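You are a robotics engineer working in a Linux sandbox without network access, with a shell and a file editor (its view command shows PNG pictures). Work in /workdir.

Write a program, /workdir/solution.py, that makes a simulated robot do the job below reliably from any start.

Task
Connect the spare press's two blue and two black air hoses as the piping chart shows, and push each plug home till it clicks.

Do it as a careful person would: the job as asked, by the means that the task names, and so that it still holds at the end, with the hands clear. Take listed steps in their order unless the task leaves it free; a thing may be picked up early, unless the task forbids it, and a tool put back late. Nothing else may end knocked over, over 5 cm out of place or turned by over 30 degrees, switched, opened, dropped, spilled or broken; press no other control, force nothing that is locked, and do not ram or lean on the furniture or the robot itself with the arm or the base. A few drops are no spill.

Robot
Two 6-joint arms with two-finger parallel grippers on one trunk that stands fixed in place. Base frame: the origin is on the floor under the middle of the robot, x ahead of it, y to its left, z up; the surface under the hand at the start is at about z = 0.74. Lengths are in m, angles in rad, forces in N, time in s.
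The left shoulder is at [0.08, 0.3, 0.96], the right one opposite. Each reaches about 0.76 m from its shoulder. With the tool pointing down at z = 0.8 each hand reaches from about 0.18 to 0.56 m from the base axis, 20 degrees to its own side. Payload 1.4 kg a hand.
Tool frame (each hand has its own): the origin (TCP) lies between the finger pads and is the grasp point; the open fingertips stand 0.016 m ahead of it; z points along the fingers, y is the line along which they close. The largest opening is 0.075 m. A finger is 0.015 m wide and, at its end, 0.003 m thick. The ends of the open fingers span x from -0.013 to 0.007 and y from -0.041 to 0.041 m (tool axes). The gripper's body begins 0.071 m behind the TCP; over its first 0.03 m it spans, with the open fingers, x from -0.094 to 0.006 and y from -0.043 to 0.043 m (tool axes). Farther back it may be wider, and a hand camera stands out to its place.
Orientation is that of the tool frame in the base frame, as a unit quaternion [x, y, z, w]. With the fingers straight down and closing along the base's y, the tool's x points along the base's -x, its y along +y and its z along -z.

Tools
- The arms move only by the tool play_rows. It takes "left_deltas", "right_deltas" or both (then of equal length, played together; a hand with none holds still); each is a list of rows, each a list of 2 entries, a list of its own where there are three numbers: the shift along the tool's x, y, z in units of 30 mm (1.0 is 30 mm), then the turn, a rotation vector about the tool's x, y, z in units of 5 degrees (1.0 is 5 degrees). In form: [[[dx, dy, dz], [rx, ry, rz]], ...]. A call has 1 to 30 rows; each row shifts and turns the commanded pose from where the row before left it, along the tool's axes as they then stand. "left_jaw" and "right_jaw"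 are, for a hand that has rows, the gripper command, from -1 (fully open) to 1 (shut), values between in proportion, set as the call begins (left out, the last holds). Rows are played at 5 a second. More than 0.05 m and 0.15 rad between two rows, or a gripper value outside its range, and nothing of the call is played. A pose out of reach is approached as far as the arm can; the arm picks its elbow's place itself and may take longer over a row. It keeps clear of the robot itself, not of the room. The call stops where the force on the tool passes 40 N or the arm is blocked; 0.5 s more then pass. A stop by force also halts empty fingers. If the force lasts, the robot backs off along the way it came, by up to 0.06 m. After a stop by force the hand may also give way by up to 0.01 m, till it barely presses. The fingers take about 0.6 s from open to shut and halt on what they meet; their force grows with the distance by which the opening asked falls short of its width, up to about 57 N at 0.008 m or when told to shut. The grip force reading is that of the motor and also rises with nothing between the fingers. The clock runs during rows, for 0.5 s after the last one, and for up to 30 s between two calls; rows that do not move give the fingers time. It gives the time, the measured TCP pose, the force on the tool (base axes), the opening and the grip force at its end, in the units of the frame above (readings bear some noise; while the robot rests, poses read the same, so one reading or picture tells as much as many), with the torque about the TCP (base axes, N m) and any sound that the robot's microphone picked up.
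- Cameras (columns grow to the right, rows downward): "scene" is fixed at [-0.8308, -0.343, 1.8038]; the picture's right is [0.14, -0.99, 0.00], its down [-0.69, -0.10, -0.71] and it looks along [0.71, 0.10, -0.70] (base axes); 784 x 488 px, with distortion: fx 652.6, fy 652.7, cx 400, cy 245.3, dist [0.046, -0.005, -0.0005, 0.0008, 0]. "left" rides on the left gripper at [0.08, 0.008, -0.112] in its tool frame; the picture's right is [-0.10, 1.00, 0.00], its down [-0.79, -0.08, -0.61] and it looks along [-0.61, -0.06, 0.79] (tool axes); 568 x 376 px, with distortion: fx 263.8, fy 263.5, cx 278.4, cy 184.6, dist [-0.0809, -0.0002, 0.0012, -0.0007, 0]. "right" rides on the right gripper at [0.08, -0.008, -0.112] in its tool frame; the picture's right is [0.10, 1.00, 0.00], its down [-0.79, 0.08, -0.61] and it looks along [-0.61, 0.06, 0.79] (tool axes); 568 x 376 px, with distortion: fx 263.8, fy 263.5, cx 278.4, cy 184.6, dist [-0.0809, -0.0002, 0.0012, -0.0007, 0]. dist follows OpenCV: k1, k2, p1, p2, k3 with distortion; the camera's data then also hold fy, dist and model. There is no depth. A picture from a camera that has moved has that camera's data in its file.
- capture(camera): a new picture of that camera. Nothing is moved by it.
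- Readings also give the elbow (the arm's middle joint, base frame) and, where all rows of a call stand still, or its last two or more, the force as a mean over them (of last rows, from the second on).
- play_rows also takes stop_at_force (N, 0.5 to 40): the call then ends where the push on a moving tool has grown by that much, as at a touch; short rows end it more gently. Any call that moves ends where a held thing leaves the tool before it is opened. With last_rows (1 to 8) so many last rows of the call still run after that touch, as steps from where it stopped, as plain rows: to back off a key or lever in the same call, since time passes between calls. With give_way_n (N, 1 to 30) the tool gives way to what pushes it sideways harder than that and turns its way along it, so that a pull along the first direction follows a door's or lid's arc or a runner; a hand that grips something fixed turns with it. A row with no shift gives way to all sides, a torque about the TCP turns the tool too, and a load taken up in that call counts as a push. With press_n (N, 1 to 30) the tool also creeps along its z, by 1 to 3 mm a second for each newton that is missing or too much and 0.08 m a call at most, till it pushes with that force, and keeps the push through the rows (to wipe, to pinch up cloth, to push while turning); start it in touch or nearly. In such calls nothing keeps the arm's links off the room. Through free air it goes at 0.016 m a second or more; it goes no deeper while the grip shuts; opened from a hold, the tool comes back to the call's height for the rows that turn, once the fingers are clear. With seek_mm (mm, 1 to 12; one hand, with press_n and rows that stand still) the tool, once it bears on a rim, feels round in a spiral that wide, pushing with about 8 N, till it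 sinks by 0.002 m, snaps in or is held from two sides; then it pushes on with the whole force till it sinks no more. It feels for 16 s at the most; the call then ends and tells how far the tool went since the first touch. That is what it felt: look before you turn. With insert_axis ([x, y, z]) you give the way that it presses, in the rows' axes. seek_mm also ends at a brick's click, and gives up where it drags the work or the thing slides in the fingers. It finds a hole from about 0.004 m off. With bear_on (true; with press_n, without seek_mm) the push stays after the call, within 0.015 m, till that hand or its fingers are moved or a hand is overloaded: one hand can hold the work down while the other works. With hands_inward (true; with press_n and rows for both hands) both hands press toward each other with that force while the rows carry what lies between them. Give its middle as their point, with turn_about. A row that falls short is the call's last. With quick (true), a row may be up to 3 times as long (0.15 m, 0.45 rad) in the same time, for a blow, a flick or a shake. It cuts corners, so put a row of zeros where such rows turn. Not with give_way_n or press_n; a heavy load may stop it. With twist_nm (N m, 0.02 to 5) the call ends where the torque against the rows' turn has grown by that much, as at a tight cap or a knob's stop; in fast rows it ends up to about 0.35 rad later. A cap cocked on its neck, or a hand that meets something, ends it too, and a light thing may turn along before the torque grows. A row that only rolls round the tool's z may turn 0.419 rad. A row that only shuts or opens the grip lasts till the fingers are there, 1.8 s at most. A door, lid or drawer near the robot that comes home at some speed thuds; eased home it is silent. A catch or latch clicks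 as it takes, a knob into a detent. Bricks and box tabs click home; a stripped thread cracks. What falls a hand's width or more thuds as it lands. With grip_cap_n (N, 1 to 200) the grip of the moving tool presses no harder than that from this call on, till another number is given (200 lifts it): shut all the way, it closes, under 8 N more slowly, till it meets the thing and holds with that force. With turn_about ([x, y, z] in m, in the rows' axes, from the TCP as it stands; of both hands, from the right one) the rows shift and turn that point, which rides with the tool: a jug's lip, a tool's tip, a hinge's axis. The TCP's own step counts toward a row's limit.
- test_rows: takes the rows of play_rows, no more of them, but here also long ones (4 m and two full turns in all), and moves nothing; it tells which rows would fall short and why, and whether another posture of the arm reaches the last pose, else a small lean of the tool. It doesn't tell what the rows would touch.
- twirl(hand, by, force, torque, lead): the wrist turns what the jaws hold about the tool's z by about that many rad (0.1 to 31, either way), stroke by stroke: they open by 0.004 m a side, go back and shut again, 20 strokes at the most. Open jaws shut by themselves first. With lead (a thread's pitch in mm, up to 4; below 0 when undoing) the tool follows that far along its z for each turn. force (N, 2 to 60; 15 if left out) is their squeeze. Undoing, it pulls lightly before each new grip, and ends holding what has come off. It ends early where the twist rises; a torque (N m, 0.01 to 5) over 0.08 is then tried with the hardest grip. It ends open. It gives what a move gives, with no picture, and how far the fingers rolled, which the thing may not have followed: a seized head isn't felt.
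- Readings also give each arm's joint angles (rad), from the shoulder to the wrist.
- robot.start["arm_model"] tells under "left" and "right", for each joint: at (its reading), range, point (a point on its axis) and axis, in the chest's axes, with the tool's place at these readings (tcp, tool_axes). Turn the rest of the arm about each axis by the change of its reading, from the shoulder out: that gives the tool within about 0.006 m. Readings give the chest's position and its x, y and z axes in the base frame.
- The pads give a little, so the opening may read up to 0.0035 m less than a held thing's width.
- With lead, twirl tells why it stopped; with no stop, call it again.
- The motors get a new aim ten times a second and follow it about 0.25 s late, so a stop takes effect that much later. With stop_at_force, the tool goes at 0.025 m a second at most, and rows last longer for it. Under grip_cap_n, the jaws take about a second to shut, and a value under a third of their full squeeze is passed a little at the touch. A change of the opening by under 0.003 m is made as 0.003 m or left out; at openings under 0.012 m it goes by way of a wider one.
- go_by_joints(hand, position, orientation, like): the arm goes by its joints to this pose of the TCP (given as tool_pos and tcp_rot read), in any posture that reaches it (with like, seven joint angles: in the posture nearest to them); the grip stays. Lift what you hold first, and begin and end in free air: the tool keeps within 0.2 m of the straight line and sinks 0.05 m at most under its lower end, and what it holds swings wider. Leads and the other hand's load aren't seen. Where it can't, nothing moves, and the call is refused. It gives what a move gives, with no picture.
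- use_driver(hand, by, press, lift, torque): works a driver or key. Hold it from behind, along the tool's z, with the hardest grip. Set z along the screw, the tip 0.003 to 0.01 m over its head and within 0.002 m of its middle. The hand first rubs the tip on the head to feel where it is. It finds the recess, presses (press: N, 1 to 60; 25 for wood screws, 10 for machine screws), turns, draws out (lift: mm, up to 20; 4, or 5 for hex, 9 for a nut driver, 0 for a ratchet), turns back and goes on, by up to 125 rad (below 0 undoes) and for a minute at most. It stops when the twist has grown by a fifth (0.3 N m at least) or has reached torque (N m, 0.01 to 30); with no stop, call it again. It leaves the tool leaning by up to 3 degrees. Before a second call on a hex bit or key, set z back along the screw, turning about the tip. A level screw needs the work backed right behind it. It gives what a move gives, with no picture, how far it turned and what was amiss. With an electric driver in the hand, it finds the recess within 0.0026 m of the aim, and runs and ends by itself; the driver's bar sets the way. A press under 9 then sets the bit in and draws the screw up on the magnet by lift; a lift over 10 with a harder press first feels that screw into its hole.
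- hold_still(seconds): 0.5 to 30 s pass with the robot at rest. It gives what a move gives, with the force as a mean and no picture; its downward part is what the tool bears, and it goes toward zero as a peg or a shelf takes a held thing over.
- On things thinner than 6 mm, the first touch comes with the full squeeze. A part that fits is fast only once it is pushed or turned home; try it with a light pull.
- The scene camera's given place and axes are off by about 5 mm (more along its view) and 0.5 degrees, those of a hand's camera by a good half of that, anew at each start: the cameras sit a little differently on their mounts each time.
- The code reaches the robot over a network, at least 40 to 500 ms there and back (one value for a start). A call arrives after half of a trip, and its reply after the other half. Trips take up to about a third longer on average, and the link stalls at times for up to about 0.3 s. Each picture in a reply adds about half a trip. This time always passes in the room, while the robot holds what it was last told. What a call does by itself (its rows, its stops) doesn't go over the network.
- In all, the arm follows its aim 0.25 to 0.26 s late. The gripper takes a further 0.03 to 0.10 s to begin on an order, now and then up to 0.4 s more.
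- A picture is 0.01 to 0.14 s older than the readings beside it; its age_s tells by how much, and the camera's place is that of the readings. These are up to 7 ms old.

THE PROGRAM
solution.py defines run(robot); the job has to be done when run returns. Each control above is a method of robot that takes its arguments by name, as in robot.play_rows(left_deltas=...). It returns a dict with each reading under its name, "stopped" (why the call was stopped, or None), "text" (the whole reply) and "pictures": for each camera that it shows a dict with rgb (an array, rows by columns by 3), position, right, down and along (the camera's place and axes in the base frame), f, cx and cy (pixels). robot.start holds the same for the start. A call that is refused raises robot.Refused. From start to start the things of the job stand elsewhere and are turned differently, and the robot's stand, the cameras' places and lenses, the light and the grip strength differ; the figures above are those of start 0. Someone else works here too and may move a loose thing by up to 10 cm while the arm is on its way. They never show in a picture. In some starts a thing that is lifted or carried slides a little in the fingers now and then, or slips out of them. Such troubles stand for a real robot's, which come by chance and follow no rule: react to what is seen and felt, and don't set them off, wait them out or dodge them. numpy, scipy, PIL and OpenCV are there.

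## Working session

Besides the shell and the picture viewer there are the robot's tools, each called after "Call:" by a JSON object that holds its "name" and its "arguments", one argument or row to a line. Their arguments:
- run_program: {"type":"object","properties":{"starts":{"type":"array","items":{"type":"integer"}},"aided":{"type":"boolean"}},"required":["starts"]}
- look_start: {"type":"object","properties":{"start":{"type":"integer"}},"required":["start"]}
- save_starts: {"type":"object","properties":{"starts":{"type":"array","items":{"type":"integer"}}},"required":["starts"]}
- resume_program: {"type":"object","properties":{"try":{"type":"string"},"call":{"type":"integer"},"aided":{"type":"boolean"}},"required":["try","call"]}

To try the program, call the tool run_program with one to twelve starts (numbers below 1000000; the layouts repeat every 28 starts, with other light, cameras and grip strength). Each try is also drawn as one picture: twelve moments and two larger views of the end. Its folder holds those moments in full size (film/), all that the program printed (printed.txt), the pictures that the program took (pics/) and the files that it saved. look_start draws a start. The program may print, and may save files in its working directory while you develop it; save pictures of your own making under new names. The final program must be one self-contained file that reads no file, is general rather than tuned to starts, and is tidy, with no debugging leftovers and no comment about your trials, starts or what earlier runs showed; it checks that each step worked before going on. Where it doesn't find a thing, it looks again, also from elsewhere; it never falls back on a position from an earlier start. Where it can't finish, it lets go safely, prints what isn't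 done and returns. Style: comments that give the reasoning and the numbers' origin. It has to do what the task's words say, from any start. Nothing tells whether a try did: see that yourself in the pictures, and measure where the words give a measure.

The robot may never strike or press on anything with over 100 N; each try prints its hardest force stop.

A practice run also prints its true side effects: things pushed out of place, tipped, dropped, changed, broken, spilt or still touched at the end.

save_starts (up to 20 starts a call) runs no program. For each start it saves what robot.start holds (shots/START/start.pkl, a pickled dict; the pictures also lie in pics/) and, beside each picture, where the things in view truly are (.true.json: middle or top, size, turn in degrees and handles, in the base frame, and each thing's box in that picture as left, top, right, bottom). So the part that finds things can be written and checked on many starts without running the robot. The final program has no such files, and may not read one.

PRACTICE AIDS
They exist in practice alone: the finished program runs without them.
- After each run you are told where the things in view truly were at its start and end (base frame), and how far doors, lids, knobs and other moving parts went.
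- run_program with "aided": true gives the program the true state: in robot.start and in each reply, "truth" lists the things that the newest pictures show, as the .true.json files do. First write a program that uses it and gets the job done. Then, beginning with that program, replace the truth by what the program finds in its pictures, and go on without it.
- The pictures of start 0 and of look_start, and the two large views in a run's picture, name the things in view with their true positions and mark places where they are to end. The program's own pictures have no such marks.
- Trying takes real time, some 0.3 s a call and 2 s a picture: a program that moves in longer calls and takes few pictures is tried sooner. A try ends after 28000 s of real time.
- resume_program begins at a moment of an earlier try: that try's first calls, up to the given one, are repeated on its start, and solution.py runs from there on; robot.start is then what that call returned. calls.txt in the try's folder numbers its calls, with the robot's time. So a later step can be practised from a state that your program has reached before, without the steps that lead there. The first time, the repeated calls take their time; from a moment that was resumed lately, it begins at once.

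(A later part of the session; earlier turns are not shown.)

```bash
cd /workdir; cat src/50_bench.py src/60_plan.py
```

```text
# ---------------------------------------------------------------- what stands where

PLATFORM = np.array([(-0.08, -0.43, 0.8), (0.16, 0.43, 0.855)])  # the robot's own, seen in the pictures
SHOULDERS = np.array([[(0.06 - x, y - half, 0), (0.06 + x, y + half, top)] for y in (-0.3, 0.3)
                      for x, half, top in ((0.046, 0.048, 1.1), (0.03, 0.1, 0.885))])  # as test_rows has them
POSTS = np.array([[(-0.06, -0.06, 0), (0.06, 0.06, 2.0)], *SHOULDERS])  # these can't be passed overhead
# The chart stands somewhere within these, in the press's frame. It leans back at 54 degrees.
CHART_BOXES = np.array([[(-0.27, 0.07 + 0.72 * rise, 0), (0.27, 0.45, rise)] for rise in np.arange(0.015, 0.28, 0.025)])
CELL, CORNER, CELLS = 2.5 * MM, np.array([-0.6, -1.1]), (640, 880)
GRID = np.dstack([*np.moveaxis(CORNER + CELL * np.moveaxis(np.indices(CELLS), 0, -1), -1, 0), np.full(CELLS, LYING_Z)])
TRAVEL_Z = 0.85  # the fingertips then pass over seated plugs and all of the press but its knob


def cells_of(X):
    i = np.clip((X[..., :2] - CORNER) / CELL + 0.5, 0, np.array(CELLS) - 1).astype(int)
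    return i[..., 0], i[..., 1]


def behind_platform(plug, camera):
    """Whether the platform hides part of a plug at that frame from the camera, or nearly so."""
    return hidden_by(PLATFORM[None], apply(plug, patch((-16, 8), (-8, 8))), camera[:3, 3], 8 * MM).any()


def lowest_tip(pose, opening):
    """How high the lowest corner of the fingertips is."""
    return apply(pose, [(x, s * opening / 2, FINGERTIP) for x in (-0.007, FINGER_BACK) for s in (-1, 1)])[:, 2].min()


def hand_points(hand, poses, opening):
    """Points on the underside of the hand and its camera at these frames."""
    z = np.r_[16:-45:-6, -53, -62] * MM
    thick, far = (np.interp(-z, -FINGER[:, 0], FINGER[:, i]) for i in (1, 2))
    far = np.minimum(far, -0.0185 + 0.95 * z)  # the slanting edge as it collides is straight
    points = [np.c_[FINGER_BACK + (far - FINGER_BACK) * k, s * (opening / 2 + thick * (1 - 0.7 * k)), z]
              for s in (-1, 1) for k in (0, 0.5, 1)]
    points.append([(x, y, -0.071) for x in np.linspace(-0.094, 0.006, 5) for y in (-0.05, -0.025, 0, 0.025, 0.05)])
    ball = unit([(x, y, z) for x in (-1, 0, 1) for y in (-1, 0, 1) for z in (0, 1) if x or y or z])
    points += [(0.084, 0, -0.117) + 0.022 * ball, [(0.03, 0, -0.11), (0.05, 0, -0.11)]]
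    R, p = poses[..., :3, :3], poses[..., :3, 3]
    # A wrist motor sticks out on the side away from the shoulder.
    wrist = p - R @ WRIST_TO_TCP
    motor = wrist + 0.11 * level(heading_of(wrist - arm_base(hand))) - 0.04 * UP
    return np.concatenate([np.vstack(points) @ np.swapaxes(R, -1, -2) + p[..., None, :], motor[..., None, :]], -2)


def gaps_to(boxes, X):
    x, y, z = np.moveaxis(X.astype(np.float32), -1, 0)
    for low, high in np.float32(boxes):
        across, along = np.maximum(low[0] - x, x - high[0]), np.maximum(low[1] - y, y - high[1])
        yield np.hypot(across.clip(0), along.clip(0)) + np.maximum(across, along).clip(max=0), z - high[2]


def body_room(hand, q, opening):
    """How far the hand is from the robot's own body, which the robot judges by its readings."""
    points = hand_points(hand, tool_frame(hand, q), opening)
    return np.min([np.maximum(*gap) for gap in gaps_to([PLATFORM, *POSTS], points)], axis=(0, -1))


class Bench:
    """Keeps the press's place and both arms' joint offsets up to date from the pictures (a Kalman filter),
    and knows how high things stand everywhere."""

    PRESS, ARM = slice(18, 21), {'left': slice(0, 9), 'right': slice(9, 18)}

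    def __init__(self, robot):
        self.arms = {hand: Arm(robot, hand) for hand in SIDE}
        self.place = None  # x, y and yaw of the press
        unsure = np.r_[np.array([0.6, 0.9, 0.8, 3, 2, 3]) * DEG, np.array([3, 4, 2]) * MM]
        self.spread = np.diag(np.r_[unsure, unsure, 0.05, 0.05, 0.2] ** 2)
        self.plugged = set()
        self.chart = None  # the press's frame when it was found: the chart stands behind that
        self.loose, self.failed = [], []  # the plugs on the table, and the grips that have failed
        self.ground = {name: np.zeros(CELLS, np.float32) for name in ('seen', 'table', *COLOURS)}  # as last seen

    @property
    def press(self):
        return frame(spin(2, self.place[2]), (*self.place[:2], TABLE))

    def expect(self, arm):
        """The camera's frame relative to the press, and how that changes with the unknowns."""
        def view(change):
            x, y, yaw = self.place + change[self.PRESS]
            camera = arm.pose_with(arm.error + change[self.ARM[arm.hand]]) @ arm.mount
            return inverse(frame(spin(2, yaw), (x, y, TABLE))) @ camera
        expected = view(np.zeros(21))
        return expected, np.array([untwist(inverse(expected) @ view(1e-5 * e)) for e in np.eye(21)]).T / 1e-5

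    def learn(self, miss, H, noise):
        gain = self.spread @ H.T @ np.linalg.inv(H @ self.spread @ H.T + noise)
        change = gain @ miss
        self.spread -= gain @ H @ self.spread
        self.place = self.place + change[self.PRESS]
        for arm in self.arms.values():
            arm.error = arm.error + change[self.ARM[arm.hand]]

    def doubt_press(self, distance):
        self.spread[self.PRESS, self.PRESS] += np.diag([distance, distance, distance / 0.15]) ** 2

    def press_slid(self, port, distance):
        """Pushed at a port, the press turns about a point beyond its middle, as pictures of it show."""
        self.place = self.place + distance * np.r_[0.5 * self.press[:2, 1], np.sign(PORT_U[port]) / 0.4]
        self.doubt_press(0.003 + 0.3 * distance)

    def doubt_arm(self, arm):
        """The offsets change a little with the posture."""
        own = self.ARM[arm.hand]
        self.spread[own, own] += np.diag(np.array([0.02, 0.06, 0.06, 0.15, 0.15, 0.1, 0, 0, 0]) * DEG) ** 2

    def observe(self, arm, shot, search=False):
        """Finds the press in the picture and learns from it. Returns the camera's frame relative to it, or None."""
        unmodelled, fit = spread_of(0.3 * DEG, 1.2 * MM), None
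        if self.place is not None:
            expected, H = self.expect(arm)
            spread = H @ self.spread @ H.T + unmodelled
            fit = fit_press(shot, [expected], expected, 4 * spread, self.plugged)
            in_view = shot.shows(shot.project(PRESS_EDGES.point, expected)).mean()
            search |= in_view > 0.6 and np.linalg.norm(expected[:3, 3]) < 0.45
            if fit is None and in_view > 0.2:
                near = np.random.default_rng(0).multivariate_normal(np.zeros(6), 2 * spread + spread_of(DEG, 4 * MM), 1500)
                fit = fit_press(shot, climb(shot, expected @ twist(near), 30), expected, 25 * spread, self.plugged)
        if fit is None and search:
            starts = search_press(shot)
            fit = fit_press(shot, starts, starts[0], spread_of(5 * DEG, 0.03), self.plugged, 60) if len(starts) else None
            if fit is not None:
                press = shot.pose @ inverse(fit[0])
                if press[2, 2] < np.cos(12 * DEG) or abs(press[2, 3] - TABLE) > 0.05:
                    return None
                self.place = np.r_[press[:2, 3], heading_of(press[:3, 0])]
                self.chart = self.press if self.chart is None else self.chart
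                self.doubt_press(0.03)
        if fit is None:
            return None
        seen, noise = fit[0], np.linalg.inv(fit[1] + np.linalg.inv(spread_of(5 * DEG, 0.03))) + unmodelled
        expected, H = self.expect(arm)
        miss = untwist(inverse(expected) @ seen)
        if miss @ np.linalg.solve(H @ self.spread @ H.T + noise, miss) > 40:
            self.doubt_press(0.01)  # too far off for chance: it has been moved
        self.learn(miss, H, noise)
        shot.pose = arm.pose @ arm.mount
        return seen

    def touched_table(self, arm):
        """Learns from fingertips that rest on the table."""
        def height(change):
            return lowest_tip(arm.pose_with(arm.error + change[self.ARM[arm.hand]]), arm.opening)
        now = height(np.zeros(21))
        H = np.array([[(height(1e-5 * e) - now) / 1e-5 for e in np.eye(21)]])
        self.doubt_arm(arm)
        if now - TABLE < 2 * MM + 2 * np.sqrt(H @ self.spread @ H.T):  # or else they rest on a hose
            self.learn(np.array([TABLE - now]), H, np.eye(1) * (0.5 * MM) ** 2)

    def look(self, arm, search=False):
        shot = arm.look()
        shot.view = self.observe(arm, shot, search)
        if self.place is not None and arm.held is None:
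            self.note_table(shot)
        return shot

    def in_sight(self, shot, X, pose=None):
        """Which points the picture shows, near enough and not behind the press or the platform."""
        pose = shot.pose if pose is None else pose
        eye, back = pose[:3, 3], inverse(self.press)
        seen = shot.shows(shot.project(X, pose)) & (np.linalg.norm(X - eye, axis=1) < min(0.52, 2.4 * (eye[2] - TABLE)))
        seen[seen] = ~hidden_by(PLATFORM[None], X[seen], eye, 4 * MM)
        seen[seen] = ~hidden_by(PRESS_BOXES[1:], apply(back, X[seen]), apply(back, eye), MM)
        return seen

    def note_table(self, shot):
        """Enters what lies on the table in this picture, in place of what was known there."""
        low, high = (cells_of(shot.pose[:3, 3] + d) for d in (-0.42, 0.42))
        window = np.s_[low[0]:high[0], low[1]:high[1]]
        places = GRID[window]
        seen = self.in_sight(shot, places.reshape(-1, 3)).reshape(places.shape[:2])
        uv, ground = shot.project(places[seen]), {}
        for name in ('table', 'metal', *COLOURS):
            ground[name] = np.zeros(seen.shape, np.float32)
            ground[name][seen] = sample(shot.maps[name], uv)
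        for name, known in self.ground.items():
            known[window][seen] = ground[name][seen] if name in ground else 1
        old = [plug for plug in self.loose if not self.in_sight(shot, apply(plug.pose, patch((-32, 0, 30), (-14, 14)))).all()]
        # The platform's dark edge may look like a plug's collar.
        new = [plug for plug in spot_plugs(shot, places, ground)
               if not self.is_seated(shot, plug) and not behind_platform(plug.pose, shot.pose)]
        for plug in new:
            same = [other for other in old if other.colour == plug.colour and np.linalg.norm(other.place - plug.place) < 0.03]
            if same:
                old.remove(min(same, key=lambda other: np.linalg.norm(other.place - plug.place)))
        self.loose = old + new

    def trace(self, plug):
        """Follows the plug's hose over the map, as the best of many smooth paths along its colour.

        Returns the path, and the side of the plug to which the hose bends: 1 for its left, -1 for its right.
        """
        likely = blur(np.maximum(self.ground[plug.colour], 0.25 * (1 - self.ground['table'])), 0.8).clip(0, 0.5)
        paths, start = apply(plug.pose, [[(-TIP, 0, 0)]]), heading_of(-plug.pose[:3, 0])
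        headings, scores, turns = np.array([start]), np.zeros(1), np.arange(-28, 29, 7) * DEG
        for along in np.arange(0, HOSE_LENGTH, 0.008) / HOSE_LENGTH:
            parent, turn = np.repeat(np.arange(len(paths)), len(turns)), np.tile(turns, len(paths))
            headings = headings[parent] + turn
            ends = paths[parent, -1] + 0.008 * level(headings)
            stiffness = 0.3 if 0.35 < along < 0.65 else 3  # it bends mostly in the middle
            scores = scores[parent] + sample(likely, ((ends[:, :2] - CORNER) / CELL)[:, ::-1]) - stiffness * turn ** 2
            order = np.argsort(-scores)
            _, first = np.unique(np.c_[(*cells_of(ends), np.rint(headings / 0.25))][order], axis=0, return_index=True)
            keep = order[np.sort(first)[:600]]
            paths, headings, scores = np.concatenate([paths[parent[keep]], ends[keep, None]], 1), headings[keep], scores[keep]
        best = np.argmax(scores + 2 * np.any([np.linalg.norm(paths[:, -1] - other.place, axis=1) < 0.03 for other in self.loose
                                              if other.colour == plug.colour and other is not plug], axis=0))
        return paths[best], 1 if headings[best] < start else -1

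    def forget_hose(self, plug):
        """Takes this plug's hose off the map, as it is about to be moved."""
        path, _ = self.trace(plug)
        gone = [other for other in self.loose if other is plug
                or other.colour == plug.colour and np.linalg.norm(other.place - path[-1]) < 0.03]
        self.loose = [other for other in self.loose if other not in gone]
        hose = np.zeros(CELLS, np.uint8)
        for X in (path, *(apply(other.pose, patch((-20, 20), (0,))) for other in gone)):
            cv2.polylines(hose, [np.c_[cells_of(X)][:, ::-1].astype(np.int32)], False, 1, 7)
        self.ground['table'][hose > 0], self.ground[plug.colour][hose > 0] = 1, 0

    def failures(self, grip):
        """A cost for trying again where a grip has failed, most of all in the same way."""
        return sum(1.5 + ((old.hand, old.flip) == (grip.hand, grip.flip)) + (old.pitch == grip.pitch) for old in self.failed
                   if np.linalg.norm(old.plug.place - grip.plug.place) < 0.015)

    def is_seated(self, shot, plug):
        """Whether what was taken for a plug on the table is one in a port, in the same line of sight."""
        eye = shot.pose[:3, 3]
        return any(np.linalg.norm(np.cross(apply(self.press, mouth(port) - [0, 0.01, 0]) - eye, unit(plug.place - eye))) < 0.012
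                   for port in self.plugged)

    def gaps(self, X, port=None):
        """For each box that the hands must keep off: how far the points lie beside it, and how far above its top.

        The fitting of the port that is being worked on is left out.
        """
        yield from gaps_to([PLATFORM], X)
        if self.place is not None:
            fittings = [[mouth(other) - [RING, 0.04 * (other in self.plugged), PORT_Z], mouth(other) + [RING, 0.013, RING]]
                        for other in PORT_U if other != port]
            yield from gaps_to([*PRESS_BOXES, *fittings], apply(inverse(self.press), X))
            yield from gaps_to(CHART_BOXES, apply(inverse(self.chart), X))

    def too_low(self, hand, poses, opening, margin):
        """By how much the hand at these frames has to rise to keep the margin; below 0 where it is clear."""
        return np.max([np.where(beside < margin, margin - above, -1).max(-1)
                       for beside, above in self.gaps(hand_points(hand, poses, opening))], axis=0)

    def room(self, X, port=None):
        """How far points are from the nearest fixture."""
        return np.min([np.maximum(*gap) for gap in self.gaps(X, port)], axis=0)

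    def clearance(self, hand, poses, opening, port=None):
        """How far the hand at these frames is from the nearest fixture; -1 where the arm can't reach."""
        kept, q = np.full(poses.shape[:-2], -1.0), self.arms[hand].angles(poses)
        reached = joint_room(q) > 0.05
        kept[reached] = np.minimum(self.room(hand_points(hand, poses[reached], opening), port).min(-1),
                                   body_room(hand, q[reached], opening))
        return kept

    def route(self, arm, start, goal, opening, height, lane=None):
        """Frames round the shoulder from above the start to above the goal, at that height at least.

        With lane, they keep that far in front of the press's middle while they pass it.
        """
        ends = np.array([polar(arm.hand, start), polar(arm.hand, goal)])
        way = np.linspace(*ends, int(np.abs((ends[1] - ends[0]) / [0.06, 0.02, 1, 0.12, 0.12, 0.12]).max()) + 3)
        for _ in range(0 if lane is None else 40):
            u, v, _ = apply(inverse(self.press), from_polar(arm.hand, way)[:, :3, 3]).T
            behind = (v > -lane + 2 * np.maximum(np.abs(u) - 0.24, 0)) & (way[:, 1] > 0.215)
            way[1:-1, 1] -= 0.008 * behind[1:-1]
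        floor = way[:, 2] + self.too_low(arm.hand, from_polar(arm.hand, way), opening, 0.02)
        way[:, 2] = np.maximum(way[:, 2], ndimage.maximum_filter1d(np.maximum(floor, height), 7))
        for _ in range(25):  # up there the arm reaches less far, and the wrist bends down less
            q = arm.angles(from_polar(arm.hand, way))
            way[:, 1] += 0.004 * (body_room(arm.hand, q, opening) < 0.004) - 0.01 * ~(q[:, 2] > JOINT_LOW[2] - 0.05)
            way[:, 4] += 2 * DEG * (q[:, 3] > JOINT_HIGH[3] - 0.06)
        return from_polar(arm.hand, way)

    def travel(self, arm, goal, opening=None, height=TRAVEL_Z, lane=None, step=0.04):
        """Takes the hand up, round its shoulder and down to the frame."""
        poses = self.route(arm, arm.pose, goal, max(arm.opening, opening or 0), height, lane)
        if poses[0, 2, 3] > arm.pose[2, 3] + 0.005:
            # It rises straight at first, since the fingers may stand between things.
            clear = shifted(arm.pose, min(poses[0, 2, 3] - arm.pose[2, 3], 0.11) * UP)
            rise = np.array([between(arm.pose, clear, 0.25), between(arm.pose, clear, 0.6), between(clear, poses[0], 0.5)])
            arm.follow([*rise[~np.isnan(arm.angles(rise)).any(1)], poses[0]])
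        arm.follow(poses[1:], step, opening)
        if poses[-1, 2, 3] > goal[2, 3] + 0.005:
            arm.settle(poses[-1], 0.004, tries=1)
            arm.follow([between(poses[-1], goal, 0.5), goal], 0.015)
        self.doubt_arm(arm)

    def park(self, arm):
        """Puts an arm out of the other's way, if it isn't."""
        if arm.pose[1, 3] * SIDE[arm.hand] < 0.26 or arm.pose[2, 3] < 0.93:
            self.travel(arm, from_polar(arm.hand, np.array([SIDE[arm.hand] * 15 * DEG, 0.23, 0.99, 0, 0, 0])))

    def use(self, hand):
        self.park(self.arms['left' if hand == 'right' else 'right'])
        return self.arms[hand]


# ---------------------------------------------------------------- planning holds

HOME = 0.01  # how deep the nose goes into a port
SEAT_PITCHES = np.array([12, 6, 18, 24, 0]) * DEG  # the best first
HOVER = 0.06  # from so high above its grip the camera sees a plug clear of the fingers
REGRIP = 3.0  # the cost of one more grip; a finger that has to land on another hose costs about 1.5


def grip_frame(place, heading, flip, pitch, roll=0.0):
    """The tool's frame round a lying plug, with the fingertips on the table. With flip, the hand faces its hose.

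    The fingers hold well back, or their slanting edges would meet the fitting before the plug is home.
    """
    behind = 3 * MM - 0.01 * pitch if flip else 0.012 - 0.006 * max(pitch, 0)
    p = place - behind * level(np.asarray(heading))
    p[..., 2] = TABLE + FINGERTIP * np.cos(pitch) + FINGER_BACK * np.abs(np.sin(pitch))
    return frame(attitude(heading + flip * np.pi, pitch, roll), p)


def usual_hold(flip, pitch):
    """A plug's frame in tool axes after such a grip."""
    place = np.array([0, 0, LYING_Z])
    return inverse(grip_frame(place, 0.0, flip, pitch)) @ frame(np.eye(3), place)


def port_frame(port, depth):
    """A plug's frame in the press's, with its tip that far inside the port."""
    return frame(spin(2, np.pi / 2), mouth(port) + np.multiply.outer(np.asarray(depth) - TIP, [0, 1, 0]))


def shows_plug(shot, port, colour):
    """Whether the picture shows a plug of that colour home in the port; None if it doesn't show the place."""
    if shot.view is None:
        return None
    home, eye = port_frame(port, HOME), shot.view[:3, 3]
    collar = apply(home, patch((-15, -12.5, -10), (-2.5, 0, 2.5))) + unit((eye - home[:3, 3]) * [1, 0, 1]) * 5 * MM
    uv = shot.project(collar, shot.view)
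    if (not shot.shows(uv).all() or np.linalg.norm(eye - home[:3, 3]) > 0.42 or hidden_by(PRESS_BOXES, collar, eye, 2 * MM).any()
            or hidden_by(PLATFORM[None], apply(shot.pose @ inverse(shot.view), collar), shot.pose[:3, 3], 0.01).any()):
        return None
    # At an empty port neither figure passes 0.3.
    return sample(shot.maps[colour], uv).mean() > 0.3 and fit_plug(shot, colour, shot.view, home, PINCHED, (2, 1.5))[1] > 0.3


def seat_room(bench, hand, port, pitch):
    """The hand's clearance while it seats a plug; below 0 if it can't."""
    held = usual_hold(0, pitch)
    poses = bench.press @ port_frame(port, [-0.005, 0]) @ inverse(held)
    q = bench.arms[hand].angles(poses[-1])
    if joint_room(q) < 0.06:
        return -1
    aim = q + jacobian(hand, q, held[:3, 3]).T @ bench.press[:3, 1] * 22 / STIFFNESS
    return bench.clearance(hand, poses, 0.014, port).min() if joint_room(aim + [0, 0, 0.15, 0, 0, 0]) > 0.03 else -1


def seaters(bench, port):
    """The hands and pitches that can seat a plug in the port, each with a cost."""
    ways = {}
    for hand in SIDE:
        # Far from the shoulder and across its line, the wrist gives more under the push.
        offset = apply(inverse(bench.press), arm_base(hand)) - mouth(port)
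        awkward = 3 * max(np.hypot(*offset[:2]) - 0.42, 0) + 0.4 * abs(offset[0] / np.hypot(*offset[:2]))
        for i, pitch in enumerate(SEAT_PITCHES):
            room = seat_room(bench, hand, port, pitch)
            if room > 0.001:
                ways[hand, pitch] = awkward + 0.1 * i + tightness(room)
    return ways


def tightness(room):
    """A cost for coming that near to a fixture. The platform's place is known to about 5 mm."""
    return np.where(room > 0.001, 1.5 * rescale(room, 0.016, 0) ** 2, np.inf)


def strain(q, slack):
    """A cost for joints that come within slack of their ends. Nearly stretched, the arm also sags and follows badly."""
    elbow = np.nan_to_num(q[..., 2])
    return np.where(elbow > 0.8, rescale(joint_room(q), slack, 0.05) + 2 * rescale(elbow, 1.2, 0.8), np.inf)


class Grip:
    """A way to take a plug."""

    def __init__(self, plug, hand, flip, pitch, roll):
        self.plug, self.hand, self.flip, self.pitch, self.roll = plug, hand, flip, pitch, roll

    def frame(self, pose, aside=0.0):
        return grip_frame(apply(pose, (0, aside, 0)), heading_of(pose[:3, 0]), self.flip, self.pitch, self.roll)


def grips_for(bench, plug):
    """Every way to take the plug that keeps the hand clear, with its cost."""
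    opening, aside = plug.faces[0] - plug.faces[1], np.mean(plug.faces)
    for hand in SIDE:
        for flip in (0, 1):
            grips = [Grip(plug, hand, flip, pitch, roll) for pitch in (*SEAT_PITCHES, -10 * DEG)
                     for roll in (0.0, -10 * DEG, 10 * DEG)]
            poses = np.array([grip.frame(plug.pose, aside) for grip in grips])
            room = np.minimum(*(bench.clearance(hand, shifted(poses, z * UP), opening) for z in (0, HOVER)))
            for grip, pose, cost in zip(grips, poses, tightness(room) + strain(bench.arms[hand].angles(poses), 0.25)):
                camera = pose @ bench.arms[hand].mount
                if np.isfinite(cost) and not behind_platform(plug.pose, shifted(camera, (HOVER - 0.01) * UP)):
                    yield grip, (cost + 1.5 * plug.crowding + 3 * abs(grip.roll) + abs(grip.pitch - SEAT_PITCHES[0])
                                 + 3 * (1 - plug.score) + 0.7 * behind_platform(plug.pose, camera) + bench.failures(grip))


class Spots:
    """Places and headings at which a plug may be laid down, each with a cost.

    A hose is like two stiff legs, 0.2 m long, with a weak spring between them. Let down from above, it comes
    to lie as a V of about 70 degrees, with its other leg on the side to which it bends.
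    """

    def __init__(self, bench, bend, anchor=None):
        self.bench, self.bend, self.anchor = bench, bend, anchor
        u, v, turn = (a.ravel() for a in np.meshgrid(np.arange(-0.52, 0.53, 0.04), np.arange(-0.28, 0.17, 0.04),
                                                     np.arange(-180, 180, 15) * DEG))
        frames = bench.press @ frame(spin(2, turn + np.pi / 2), np.c_[u, v, np.full(len(u), LYING_Z - TABLE)])
        mate = frame(spin(2, bend * 70 * DEG), (-0.13, bend * 0.19, 0))
        around, leg = patch((-35, 0, 35), (-30, 0, 30)), patch((-70, -115, -160, -205), (-15, 15))
        parts = [(around, 8, 8), (leg, 2, 5)]  # points, and the costs of finding a hose and of finding no room there
        if bend and anchor is None:
            parts += [(apply(mate, 1.5 * around), 2, 10), (apply(mate, leg), 1.5, 5)]
        table = np.maximum(bench.ground['table'], 0.6 * (1 - bench.ground['seen']))
        filled = cv2.morphologyEx(table, cv2.MORPH_CLOSE, np.ones((9, 9)))  # as it would be without hoses
        hoses, off = np.minimum(6 * blur(rescale(filled - table, 0.15, 0.6), 8), 1), 1 - blur(filled, 4)
        cost = np.zeros(len(u))
        for points, crossing, lost in parts:
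            X = points @ np.swapaxes(frames[:, :3, :3], 1, 2) + frames[:, None, :3, 3]
            cost += (crossing * hoses[cells_of(X)] + lost * np.maximum(off[cells_of(X)], rescale(bench.room(X), 0.03, 0))).mean(1)
            if anchor is None:  # it touches down farther back, and what hangs over the table's edge stays there
                cost += lost * off[cells_of(X - 0.08 * frames[:, None, :3, 0])].max(1)
        if anchor is not None:  # its bend has to stay about in front of that port
            bend_at = apply(bench.press, mouth(anchor) - [0, LEG, 0])
            cost += 40 * (np.linalg.norm(frames[:, :3, 3] - LEG * frames[:, :3, 0] - bend_at, axis=1) - 0.06).clip(0)
        keep = np.argsort(cost)[:2500]
        self.frames, self.cost, self.u, self.v, self.turn = frames[keep], cost[keep], u[keep], v[keep], turn[keep]
        self.known = {}

    def reach(self, hand, flip, pitch, sway=0.0):
        """The cost of having the hand round a plug at each spot, if the plug is turned by up to sway."""
        if (hand, flip, pitch, sway) not in self.known:
            costs = []
            for turn in {-sway, sway}:
                poses = grip_frame(self.frames[:, :3, 3], heading_of(self.frames[:, :3, 0]) + turn, flip, pitch)
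                costs.append(tightness(self.bench.clearance(hand, poses, 0.03) - 0.015)
                             + strain(self.bench.arms[hand].angles(poses), 0.4))
            self.known[hand, flip, pitch, sway] = np.max(costs, axis=0)
        return self.known[hand, flip, pitch, sway]

    def staging(self, port):
        """The cost of each spot as the one from which a plug is taken to the port."""
        side = np.sign(PORT_U[port])
        hands = {hand for hand, _ in seaters(self.bench, port)} or set(SIDE)
        cost = self.cost + np.min([self.reach(hand, 0, SEAT_PITCHES[0], 25 * DEG) for hand in hands], axis=0)
        if self.anchor is not None:
            return cost
        cost = cost + 0.4 * np.abs(self.turn) + 3 * np.abs(self.v + 0.06) + 3 * np.abs(side * self.u - 0.34)
        return np.where(side * self.u > 0.23, cost, np.inf)

    def best(self, grip, port):
        """Where to lay a plug held so, on its way to the port: a frame, and the cost with all further grips."""
        final, here = self.staging(port), self.reach(grip.hand, grip.flip, grip.pitch)
        # Failing a staging spot, any spot will do from which another grip reaches one.
        onward = [self.cost + self.reach(hand, flip, SEAT_PITCHES[0], 25 * DEG) + REGRIP
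                  + (self.reach(hand, flip, SEAT_PITCHES[0]) + final).min() for hand in SIDE for flip in (0, 1)]
        total = here + np.min([final, *onward], axis=0)
        return self.frames[total.argmin()], total.min() + REGRIP
```

```bash
cd /workdir; cat src/65_hands.py
```

```text
# ---------------------------------------------------------------- handling a plug

HIGH_Z, LOW_Z = 1.03, 0.84  # at the first a hose hangs clear of the table, at the second it trails on it
LOOKS_FARTHER = 2.3 * MM  # than it is: light and blur make a held plug look thin


class Handling:
    """One hand's dealings with one plug."""

    def __init__(self, bench, grip):
        self.bench, self.grip, self.colour = bench, grip, grip.plug.colour
        self.arm = bench.use(grip.hand)
        self.bias = np.eye(4)  # what a fit in the hand is off by, where it has only the plug's size to go by

    def sight(self, known, within):
        """Looks for the plug again. Returns it with its frame fitted finely, and whether it showed."""
        shot = self.bench.look(self.arm)
        close = [plug for plug in self.bench.loose if plug.colour == self.colour and plug.pose[:3, 0] @ known.pose[:3, 0] > 0.7
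                 and np.linalg.norm(plug.place - known.place) < within and plug.shot is shot]
        if not close and behind_platform(known.pose, shot.pose):
            return known, True
        plug = min(close, key=lambda plug: np.linalg.norm(plug.place - known.place), default=known)
        pose, found = fit_plug(shot, self.colour, shot.pose, plug.pose, LYING, (4, 3, 2, 1.5) if close else (9, 6, 4, 3, 2, 1.5))
        if found > 0.4:
            plug.pose = pose
        return plug, bool(close) or found > 0.4

    def touch_down(self, goal):
        """Lowers the hand in small steps till it no longer follows. Returns whether it has met something."""
        arm, stalls = self.arm, 0
        for height in np.arange(4, -22, -3.5) * MM:
            before = arm.pose[2, 3]
            arm.follow([shifted(goal, height * UP)], 0.012, free=False)
            stalled = before - arm.pose[2, 3] < 1.2 * MM and arm.pose[2, 3] > goal[2, 3] + height + 2.5 * MM
            stalls = stalls + 1 if stalled else 0
            if stalls == 2:  # friction alone may hold it up for one step
                arm.follow([shifted(goal, (height + 4 * MM) * UP)], 0.012, free=False)
                return True
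        return False

    def take(self):
        bench, arm, grip = self.bench, self.arm, self.grip
        plug = grip.plug
        bench.travel(arm, shifted(grip.frame(plug.pose), HOVER * UP), 0.03)
        plug, showed = self.sight(plug, 0.035)
        if not showed:
            raise Setback('the plug is not where it was')
        grip.plug = plug
        opening, aside = plug.faces[0] - plug.faces[1], np.mean(plug.faces)
        goal = grip.frame(plug.pose, aside)
        if bench.clearance(arm.hand, goal[None], opening)[0] < MM:
            raise Setback('there is no room for the hand')
        arm.follow([shifted(goal, 0.045 * UP), shifted(goal, 0.024 * UP)], 0.015, opening)
        plug, _ = self.sight(plug, 0.015)
        for attempt in range(4):
            if attempt:
                arm.follow([shifted(arm.pose, 0.016 * UP)], 0.012)
            goal = grip.frame(plug.pose, aside)
            arm.settle(shifted(goal, 0.016 * UP), 1.2 * MM)
            arm.follow([shifted(goal, 0.008 * UP)], 0.012, free=False)
            if not self.touch_down(goal):
                raise Setback('the fingers find no table')
            if bench.room(arm.pose[:3, 3] - 0.01 * UP) > 0.012:
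                bench.touched_table(arm)
            plug, _ = self.sight(plug, 0.015)
            miss = untwist(inverse(arm.pose) @ grip.frame(plug.pose, aside))
            if abs(miss[3]) < 2.5 * MM and abs(miss[4]) < 4 * MM and abs(miss[2]) < 10 * DEG:
                break
        bench.forget_hose(plug)
        # The plug lies on what the fingertips rest on, which may be other hoses.
        ray = unit(plug.place - (arm.pose @ arm.mount)[:3, 3])
        guess = inverse(arm.pose) @ shifted(plug.pose, ray / ray[2] * (lowest_tip(arm.pose, arm.opening) - TABLE))
        arm.grip(SHUT)
        # The pads centre the plug and turn it along themselves.
        along = unit(guess[:3, 0] * [1, 0, 1])
        across = np.array([0, np.sign(guess[1, 1]), 0])
        arm.held = frame(np.c_[along, across, np.cross(along, across)], guess[:3, 3] * [1, 0, 1])
        if not self.holds:
            raise Setback('the fingers hold no plug, or more than one')
        arm.follow([shifted(arm.pose, z * UP) for z in (0.015, 0.04)], 0.012)
        if behind_platform(arm.pose @ arm.held, arm.pose @ arm.mount):
            arm.follow([shifted(arm.pose, 0.04 * UP)], 0.012)
        shot = arm.look()  # out of the hand's deep shadow
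        arm.held, found = fit_plug(shot, self.colour, arm.mount, arm.held, PINCHED)
        if found < 0.35:
            raise Setback('the plug does not show in the fingers')
        # Its size in the picture tells its distance only roughly; a gross error shows, though.
        by_size = fit_plug(shot, self.colour, arm.mount, arm.held, SLID)[0]
        farther = self.ray @ (by_size - arm.held)[:3, 3] - LOOKS_FARTHER
        if abs(farther) > 3.5 * MM:
            arm.held = shifted(arm.held, farther * self.ray)
        self.note_hold(shot)

    @property
    def holds(self):
        return 0.0095 < self.arm.opening < 0.016

    @property
    def ray(self):
        """From the camera toward the held plug, in tool axes."""
        return unit((self.arm.held - self.arm.mount)[:3, 3])

    @property
    def tip(self):
        return apply(self.arm.held, (TIP, 0, 0))

    @property
    def covers_nose(self):
        """Whether the fingers would meet the fitting, which reaches 3.7 mm above the axis where they lie."""
        edge = apply(inverse(self.arm.held), FINGER[:4, [2, 1, 0]] * [1, 0, 1])
        return np.interp(3.7 * MM, edge[:, 2], edge[:, 0]) > TIP - HOME - 0.5 * MM

    def note_hold(self, shot):
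        """Notes how the plug looks where it is known to be, so that sliding can be told and measured."""
        arm = self.arm
        self.bias = inverse(fit_plug(shot, self.colour, arm.mount, arm.held, SLID)[0]) @ arm.held
        self.mark = cone_shift(shot, self.colour, inverse(arm.held) @ arm.mount)

    def check_hold(self, shot):
        """Allows for it if the plug has slid in the fingers."""
        arm = self.arm
        if not self.holds:
            raise Setback('the plug has slipped out')
        if abs(cone_shift(shot, self.colour, inverse(arm.held) @ arm.mount) - self.mark) > 0.7:
            held, found = fit_plug(shot, self.colour, arm.mount, arm.held, SLID, (10, 6, 4, 3, 2, 1.5))
            if found > 0.5:
                arm.held = held @ self.bias
                self.mark = cone_shift(shot, self.colour, inverse(arm.held) @ arm.mount)

    def release(self):
        arm = self.arm
        arm.relax()
        arm.grip(max(arm.opening, 0.012) + 0.011)
        arm.held = None
        arm.follow([shifted(arm.pose, z * UP) for z in (0.01, 0.025, 0.05)], 0.015, free=False)

    def lay(self, spot, high=True):
        """Lays the hose down with the plug at that frame, drawing it in so that the rest trails behind."""
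        bench, arm = self.bench, self.arm
        goal = self.grip.frame(spot)
        runs = shifted(goal, np.array([-back * spot[:3, 0] + z * UP for back, z in ((0.1, 0.17), (0.09, 0.09), (0.06, 0.04), (0.02, 0.02))]))
        for _ in range(5):  # a shorter run, where the hand has no room for all of it
            tight = bench.clearance(arm.hand, runs, 0.014) < 0.012
            runs[:, :2, 3] += 0.4 * tight.any() * (goal[:2, 3] - runs[:, :2, 3])
        bench.travel(arm, runs[0], None, HIGH_Z if high else LOW_Z, 0.03 if high else 0.11, 0.03)
        if not self.holds:
            raise Setback('the plug has slipped out')
        arm.follow([*runs[1:], shifted(goal, 0.01 * UP)], 0.015)
        self.touch_down(goal)
        self.release()

    def depth(self, port, free=True, search=False):
        """The held plug's tip relative to the port's mouth, and the press's frame as a new picture has it."""
        arm, shot = self.arm, self.bench.look(self.arm, search)
        if free:  # at the port, its ring spoils the plug's outline
            self.check_hold(shot)
        if shot.view is None and not search:
            raise Setback('the press is not where it was')
        press = self.bench.press if shot.view is None else arm.pose @ arm.mount @ inverse(shot.view)
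        return apply(inverse(press) @ arm.pose, self.tip) - mouth(port), press

    def line_up(self, port, offset):
        """Brings the tip before the port by sight. Returns the tool's frame for the first touch, and the way in."""
        arm = self.arm
        for depth, within in ((-0.005, 1.5 * MM), (-0.004, 0.7 * MM), (-0.003, 0.7 * MM), (-0.003, 1 * MM)):
            tip, press = self.depth(port, depth == -0.005)
            line = shifted(press @ port_frame(port, 0) @ inverse(arm.held), press[:3, :3] @ offset)
            if np.hypot(*(tip - offset)[::2]) < within and tip[1] > -0.0065 and depth > -0.005:
                break
            if self.covers_nose or self.bench.clearance(arm.hand, line[None], 0.014, port)[0] < -5 * MM:
                raise Setback('the plug sits badly in the fingers')
            arm.settle(shifted(line, depth * press[:3, 1]), 0.5 * MM, self.tip, 3)
        return line, press[:3, 1]

    def feed(self, line, way):
        """Moves along the line till the plug meets something. A push through free air would swing the tip upward."""
        arm = self.arm
        for depth in np.arange(-1, 14, 2) * MM:
            goal = shifted(line, depth * way)
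            arm.follow([goal], 0.012, free=False)
            if way @ (apply(goal, self.tip) - apply(arm.pose, self.tip)) > 2.8 * MM:
                return

    def hold_at(self, port, height):
        """Moves the hand up or down with the nose in the bore, which turns the plug between the pads.

        Returns the tool's frame for a push from there, and the way in.
        """
        arm, extra = self.arm, 0
        for _ in range(4):
            tip, press = self.depth(port, False)
            miss = height - tip[2]
            if abs(miss) < 0.5 * MM:
                break
            arm.follow([shifted(arm.pose, (miss + extra) * UP)], 0.012, free=False)
            extra += 0.5 * miss
        return shifted(press @ port_frame(port, 0) @ inverse(arm.held), height * UP), press[:3, 1]

    def press_home(self, port, snaps):
        """Pushes ever harder till the plug snaps in, but not so hard that the press slides away.

        A straight plug takes 18 to 21 N, and one cocked by 4 degrees more than the press stands at its ends.
        The hand's height decides that and is known to a millimetre only, so several heights are tried.
        """
        arm, most, slid = self.arm, 25 if abs(PORT_U[port]) < 0.1 else 22, 0
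        for height in np.array([0.9, 2.6, -0.8, 4.2]) * MM:
            if arm.snaps > snaps or slid > 0.012:
                return
            line, way = self.hold_at(port, height)
            last = np.inf
            for force in np.arange(17, most, 1.5):
                # The soft wrist would ride up under a level push, and leaning on the press helps to hold it.
                arm.push(line, self.tip, *[force * (way - 0.25 * UP)] * 4, 13 * way)
                now = way @ apply(arm.pose, self.tip)
                if arm.snaps > snaps:
                    return
                if now - last > 5 * MM:
                    most, slid = max(force, 20.1), slid + now - last
                    self.bench.press_slid(port, now - last)
                    break
                last = now

    def approach(self, port):
        """Brings the plug down in front of the port, looking on the way."""
        bench, arm = self.bench, self.arm
        for _ in range(3):
            for gap in np.arange(12, 4, -1) * MM:
                goal = bench.press @ port_frame(port, -gap) @ inverse(arm.held)
                if bench.clearance(arm.hand, goal[None], 0.014, port)[0] > 0.008:
                    break
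            bench.travel(arm, shifted(goal, 0.05 * UP), None, LOW_Z, 0.11, 0.025)
            tip, press = self.depth(port, search=True)
            if arm.shot.view is not None and np.linalg.norm(tip - [0, -gap, 0.05]) < 0.025:
                break
        else:
            raise Setback('the port is not where it was')
        for height in (0.025, 0.0):
            above = press @ port_frame(port, -gap) @ inverse(arm.held)
            arm.follow([shifted(above, (height + 0.012) * UP), shifted(above, height * UP)], 0.012)
            if height:
                _, press = self.depth(port)

    def seat(self, port):
        bench, arm = self.bench, self.arm
        self.approach(port)
        snaps = arm.snaps
        for offset in np.array([(0, 0, 0), (0, 0, 0), (0, 0, -2.5), (0, 0, 2.5), (2, 0, 0), (-2, 0, 0)]) * MM:
            line, way = self.line_up(port, offset)
            tips, entered = [], True
            try:
                self.feed(line, way)
                for forces in ((4,), (8, 13)):
                    for force in forces:
                        arm.push(line, self.tip, force * way)
                    tips.append(self.depth(port, False)[0])
                # In the bore it gains 1.6 to 4 mm between these pushes, on the rim 0.6 mm at most.
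                entered = tips[1][1] - tips[0][1] > 1.3 * MM
                if entered:
                    self.press_home(port, snaps)
            except Setback as why:
                print(why)
            if arm.snaps > snaps:
                bench.plugged.add(port)
                self.release()
                return
            arm.relax()
            for _ in range(1 + entered):
                arm.follow([shifted(arm.pose, -0.007 * way)], 0.012, free=False)
            if entered:
                break  # the plug has turned in the fingers, so it is gripped anew
            # It stood on the port's rim, which tells how far from the camera the tip really is.
            ray = unit(self.tip - arm.mount[:3, 3])
            arm.held = shifted(arm.held, ray * np.clip(-tips[0][1] / (way @ arm.pose[:3, :3] @ ray), -0.01, 0.01))
            self.note_hold(arm.look())
        raise Setback(f'the plug does not go into port {port}')

    def give_up(self, anchor):
        """After a setback: lays down a plug that is still held, where it can be taken again, and lifts the hand."""
        bench, arm, grip = self.bench, self.arm, self.grip
        arm.relax()
        if arm.held is not None and self.holds and arm.pose[2, 3] > TABLE + 0.03:
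            spots = Spots(bench, 0, anchor)
            cost = spots.cost + spots.reach(grip.hand, grip.flip, grip.pitch, 15 * DEG)
            cost = cost + 6 * np.linalg.norm(spots.frames[:, :3, 3] - grip.plug.place, axis=1)
            cost = cost + np.abs(wrap(heading_of(spots.frames[:, :3, 0]) - heading_of(grip.plug.pose[:3, 0])))
            for spot in spots.frames[np.argsort(cost)[[0, 10, 40]]]:
                try:
                    return self.lay(spot, False)
                except Setback:
                    if not self.holds:
                        break
        if arm.held is not None or arm.pose[2, 3] < TRAVEL_Z:
            self.release()
```

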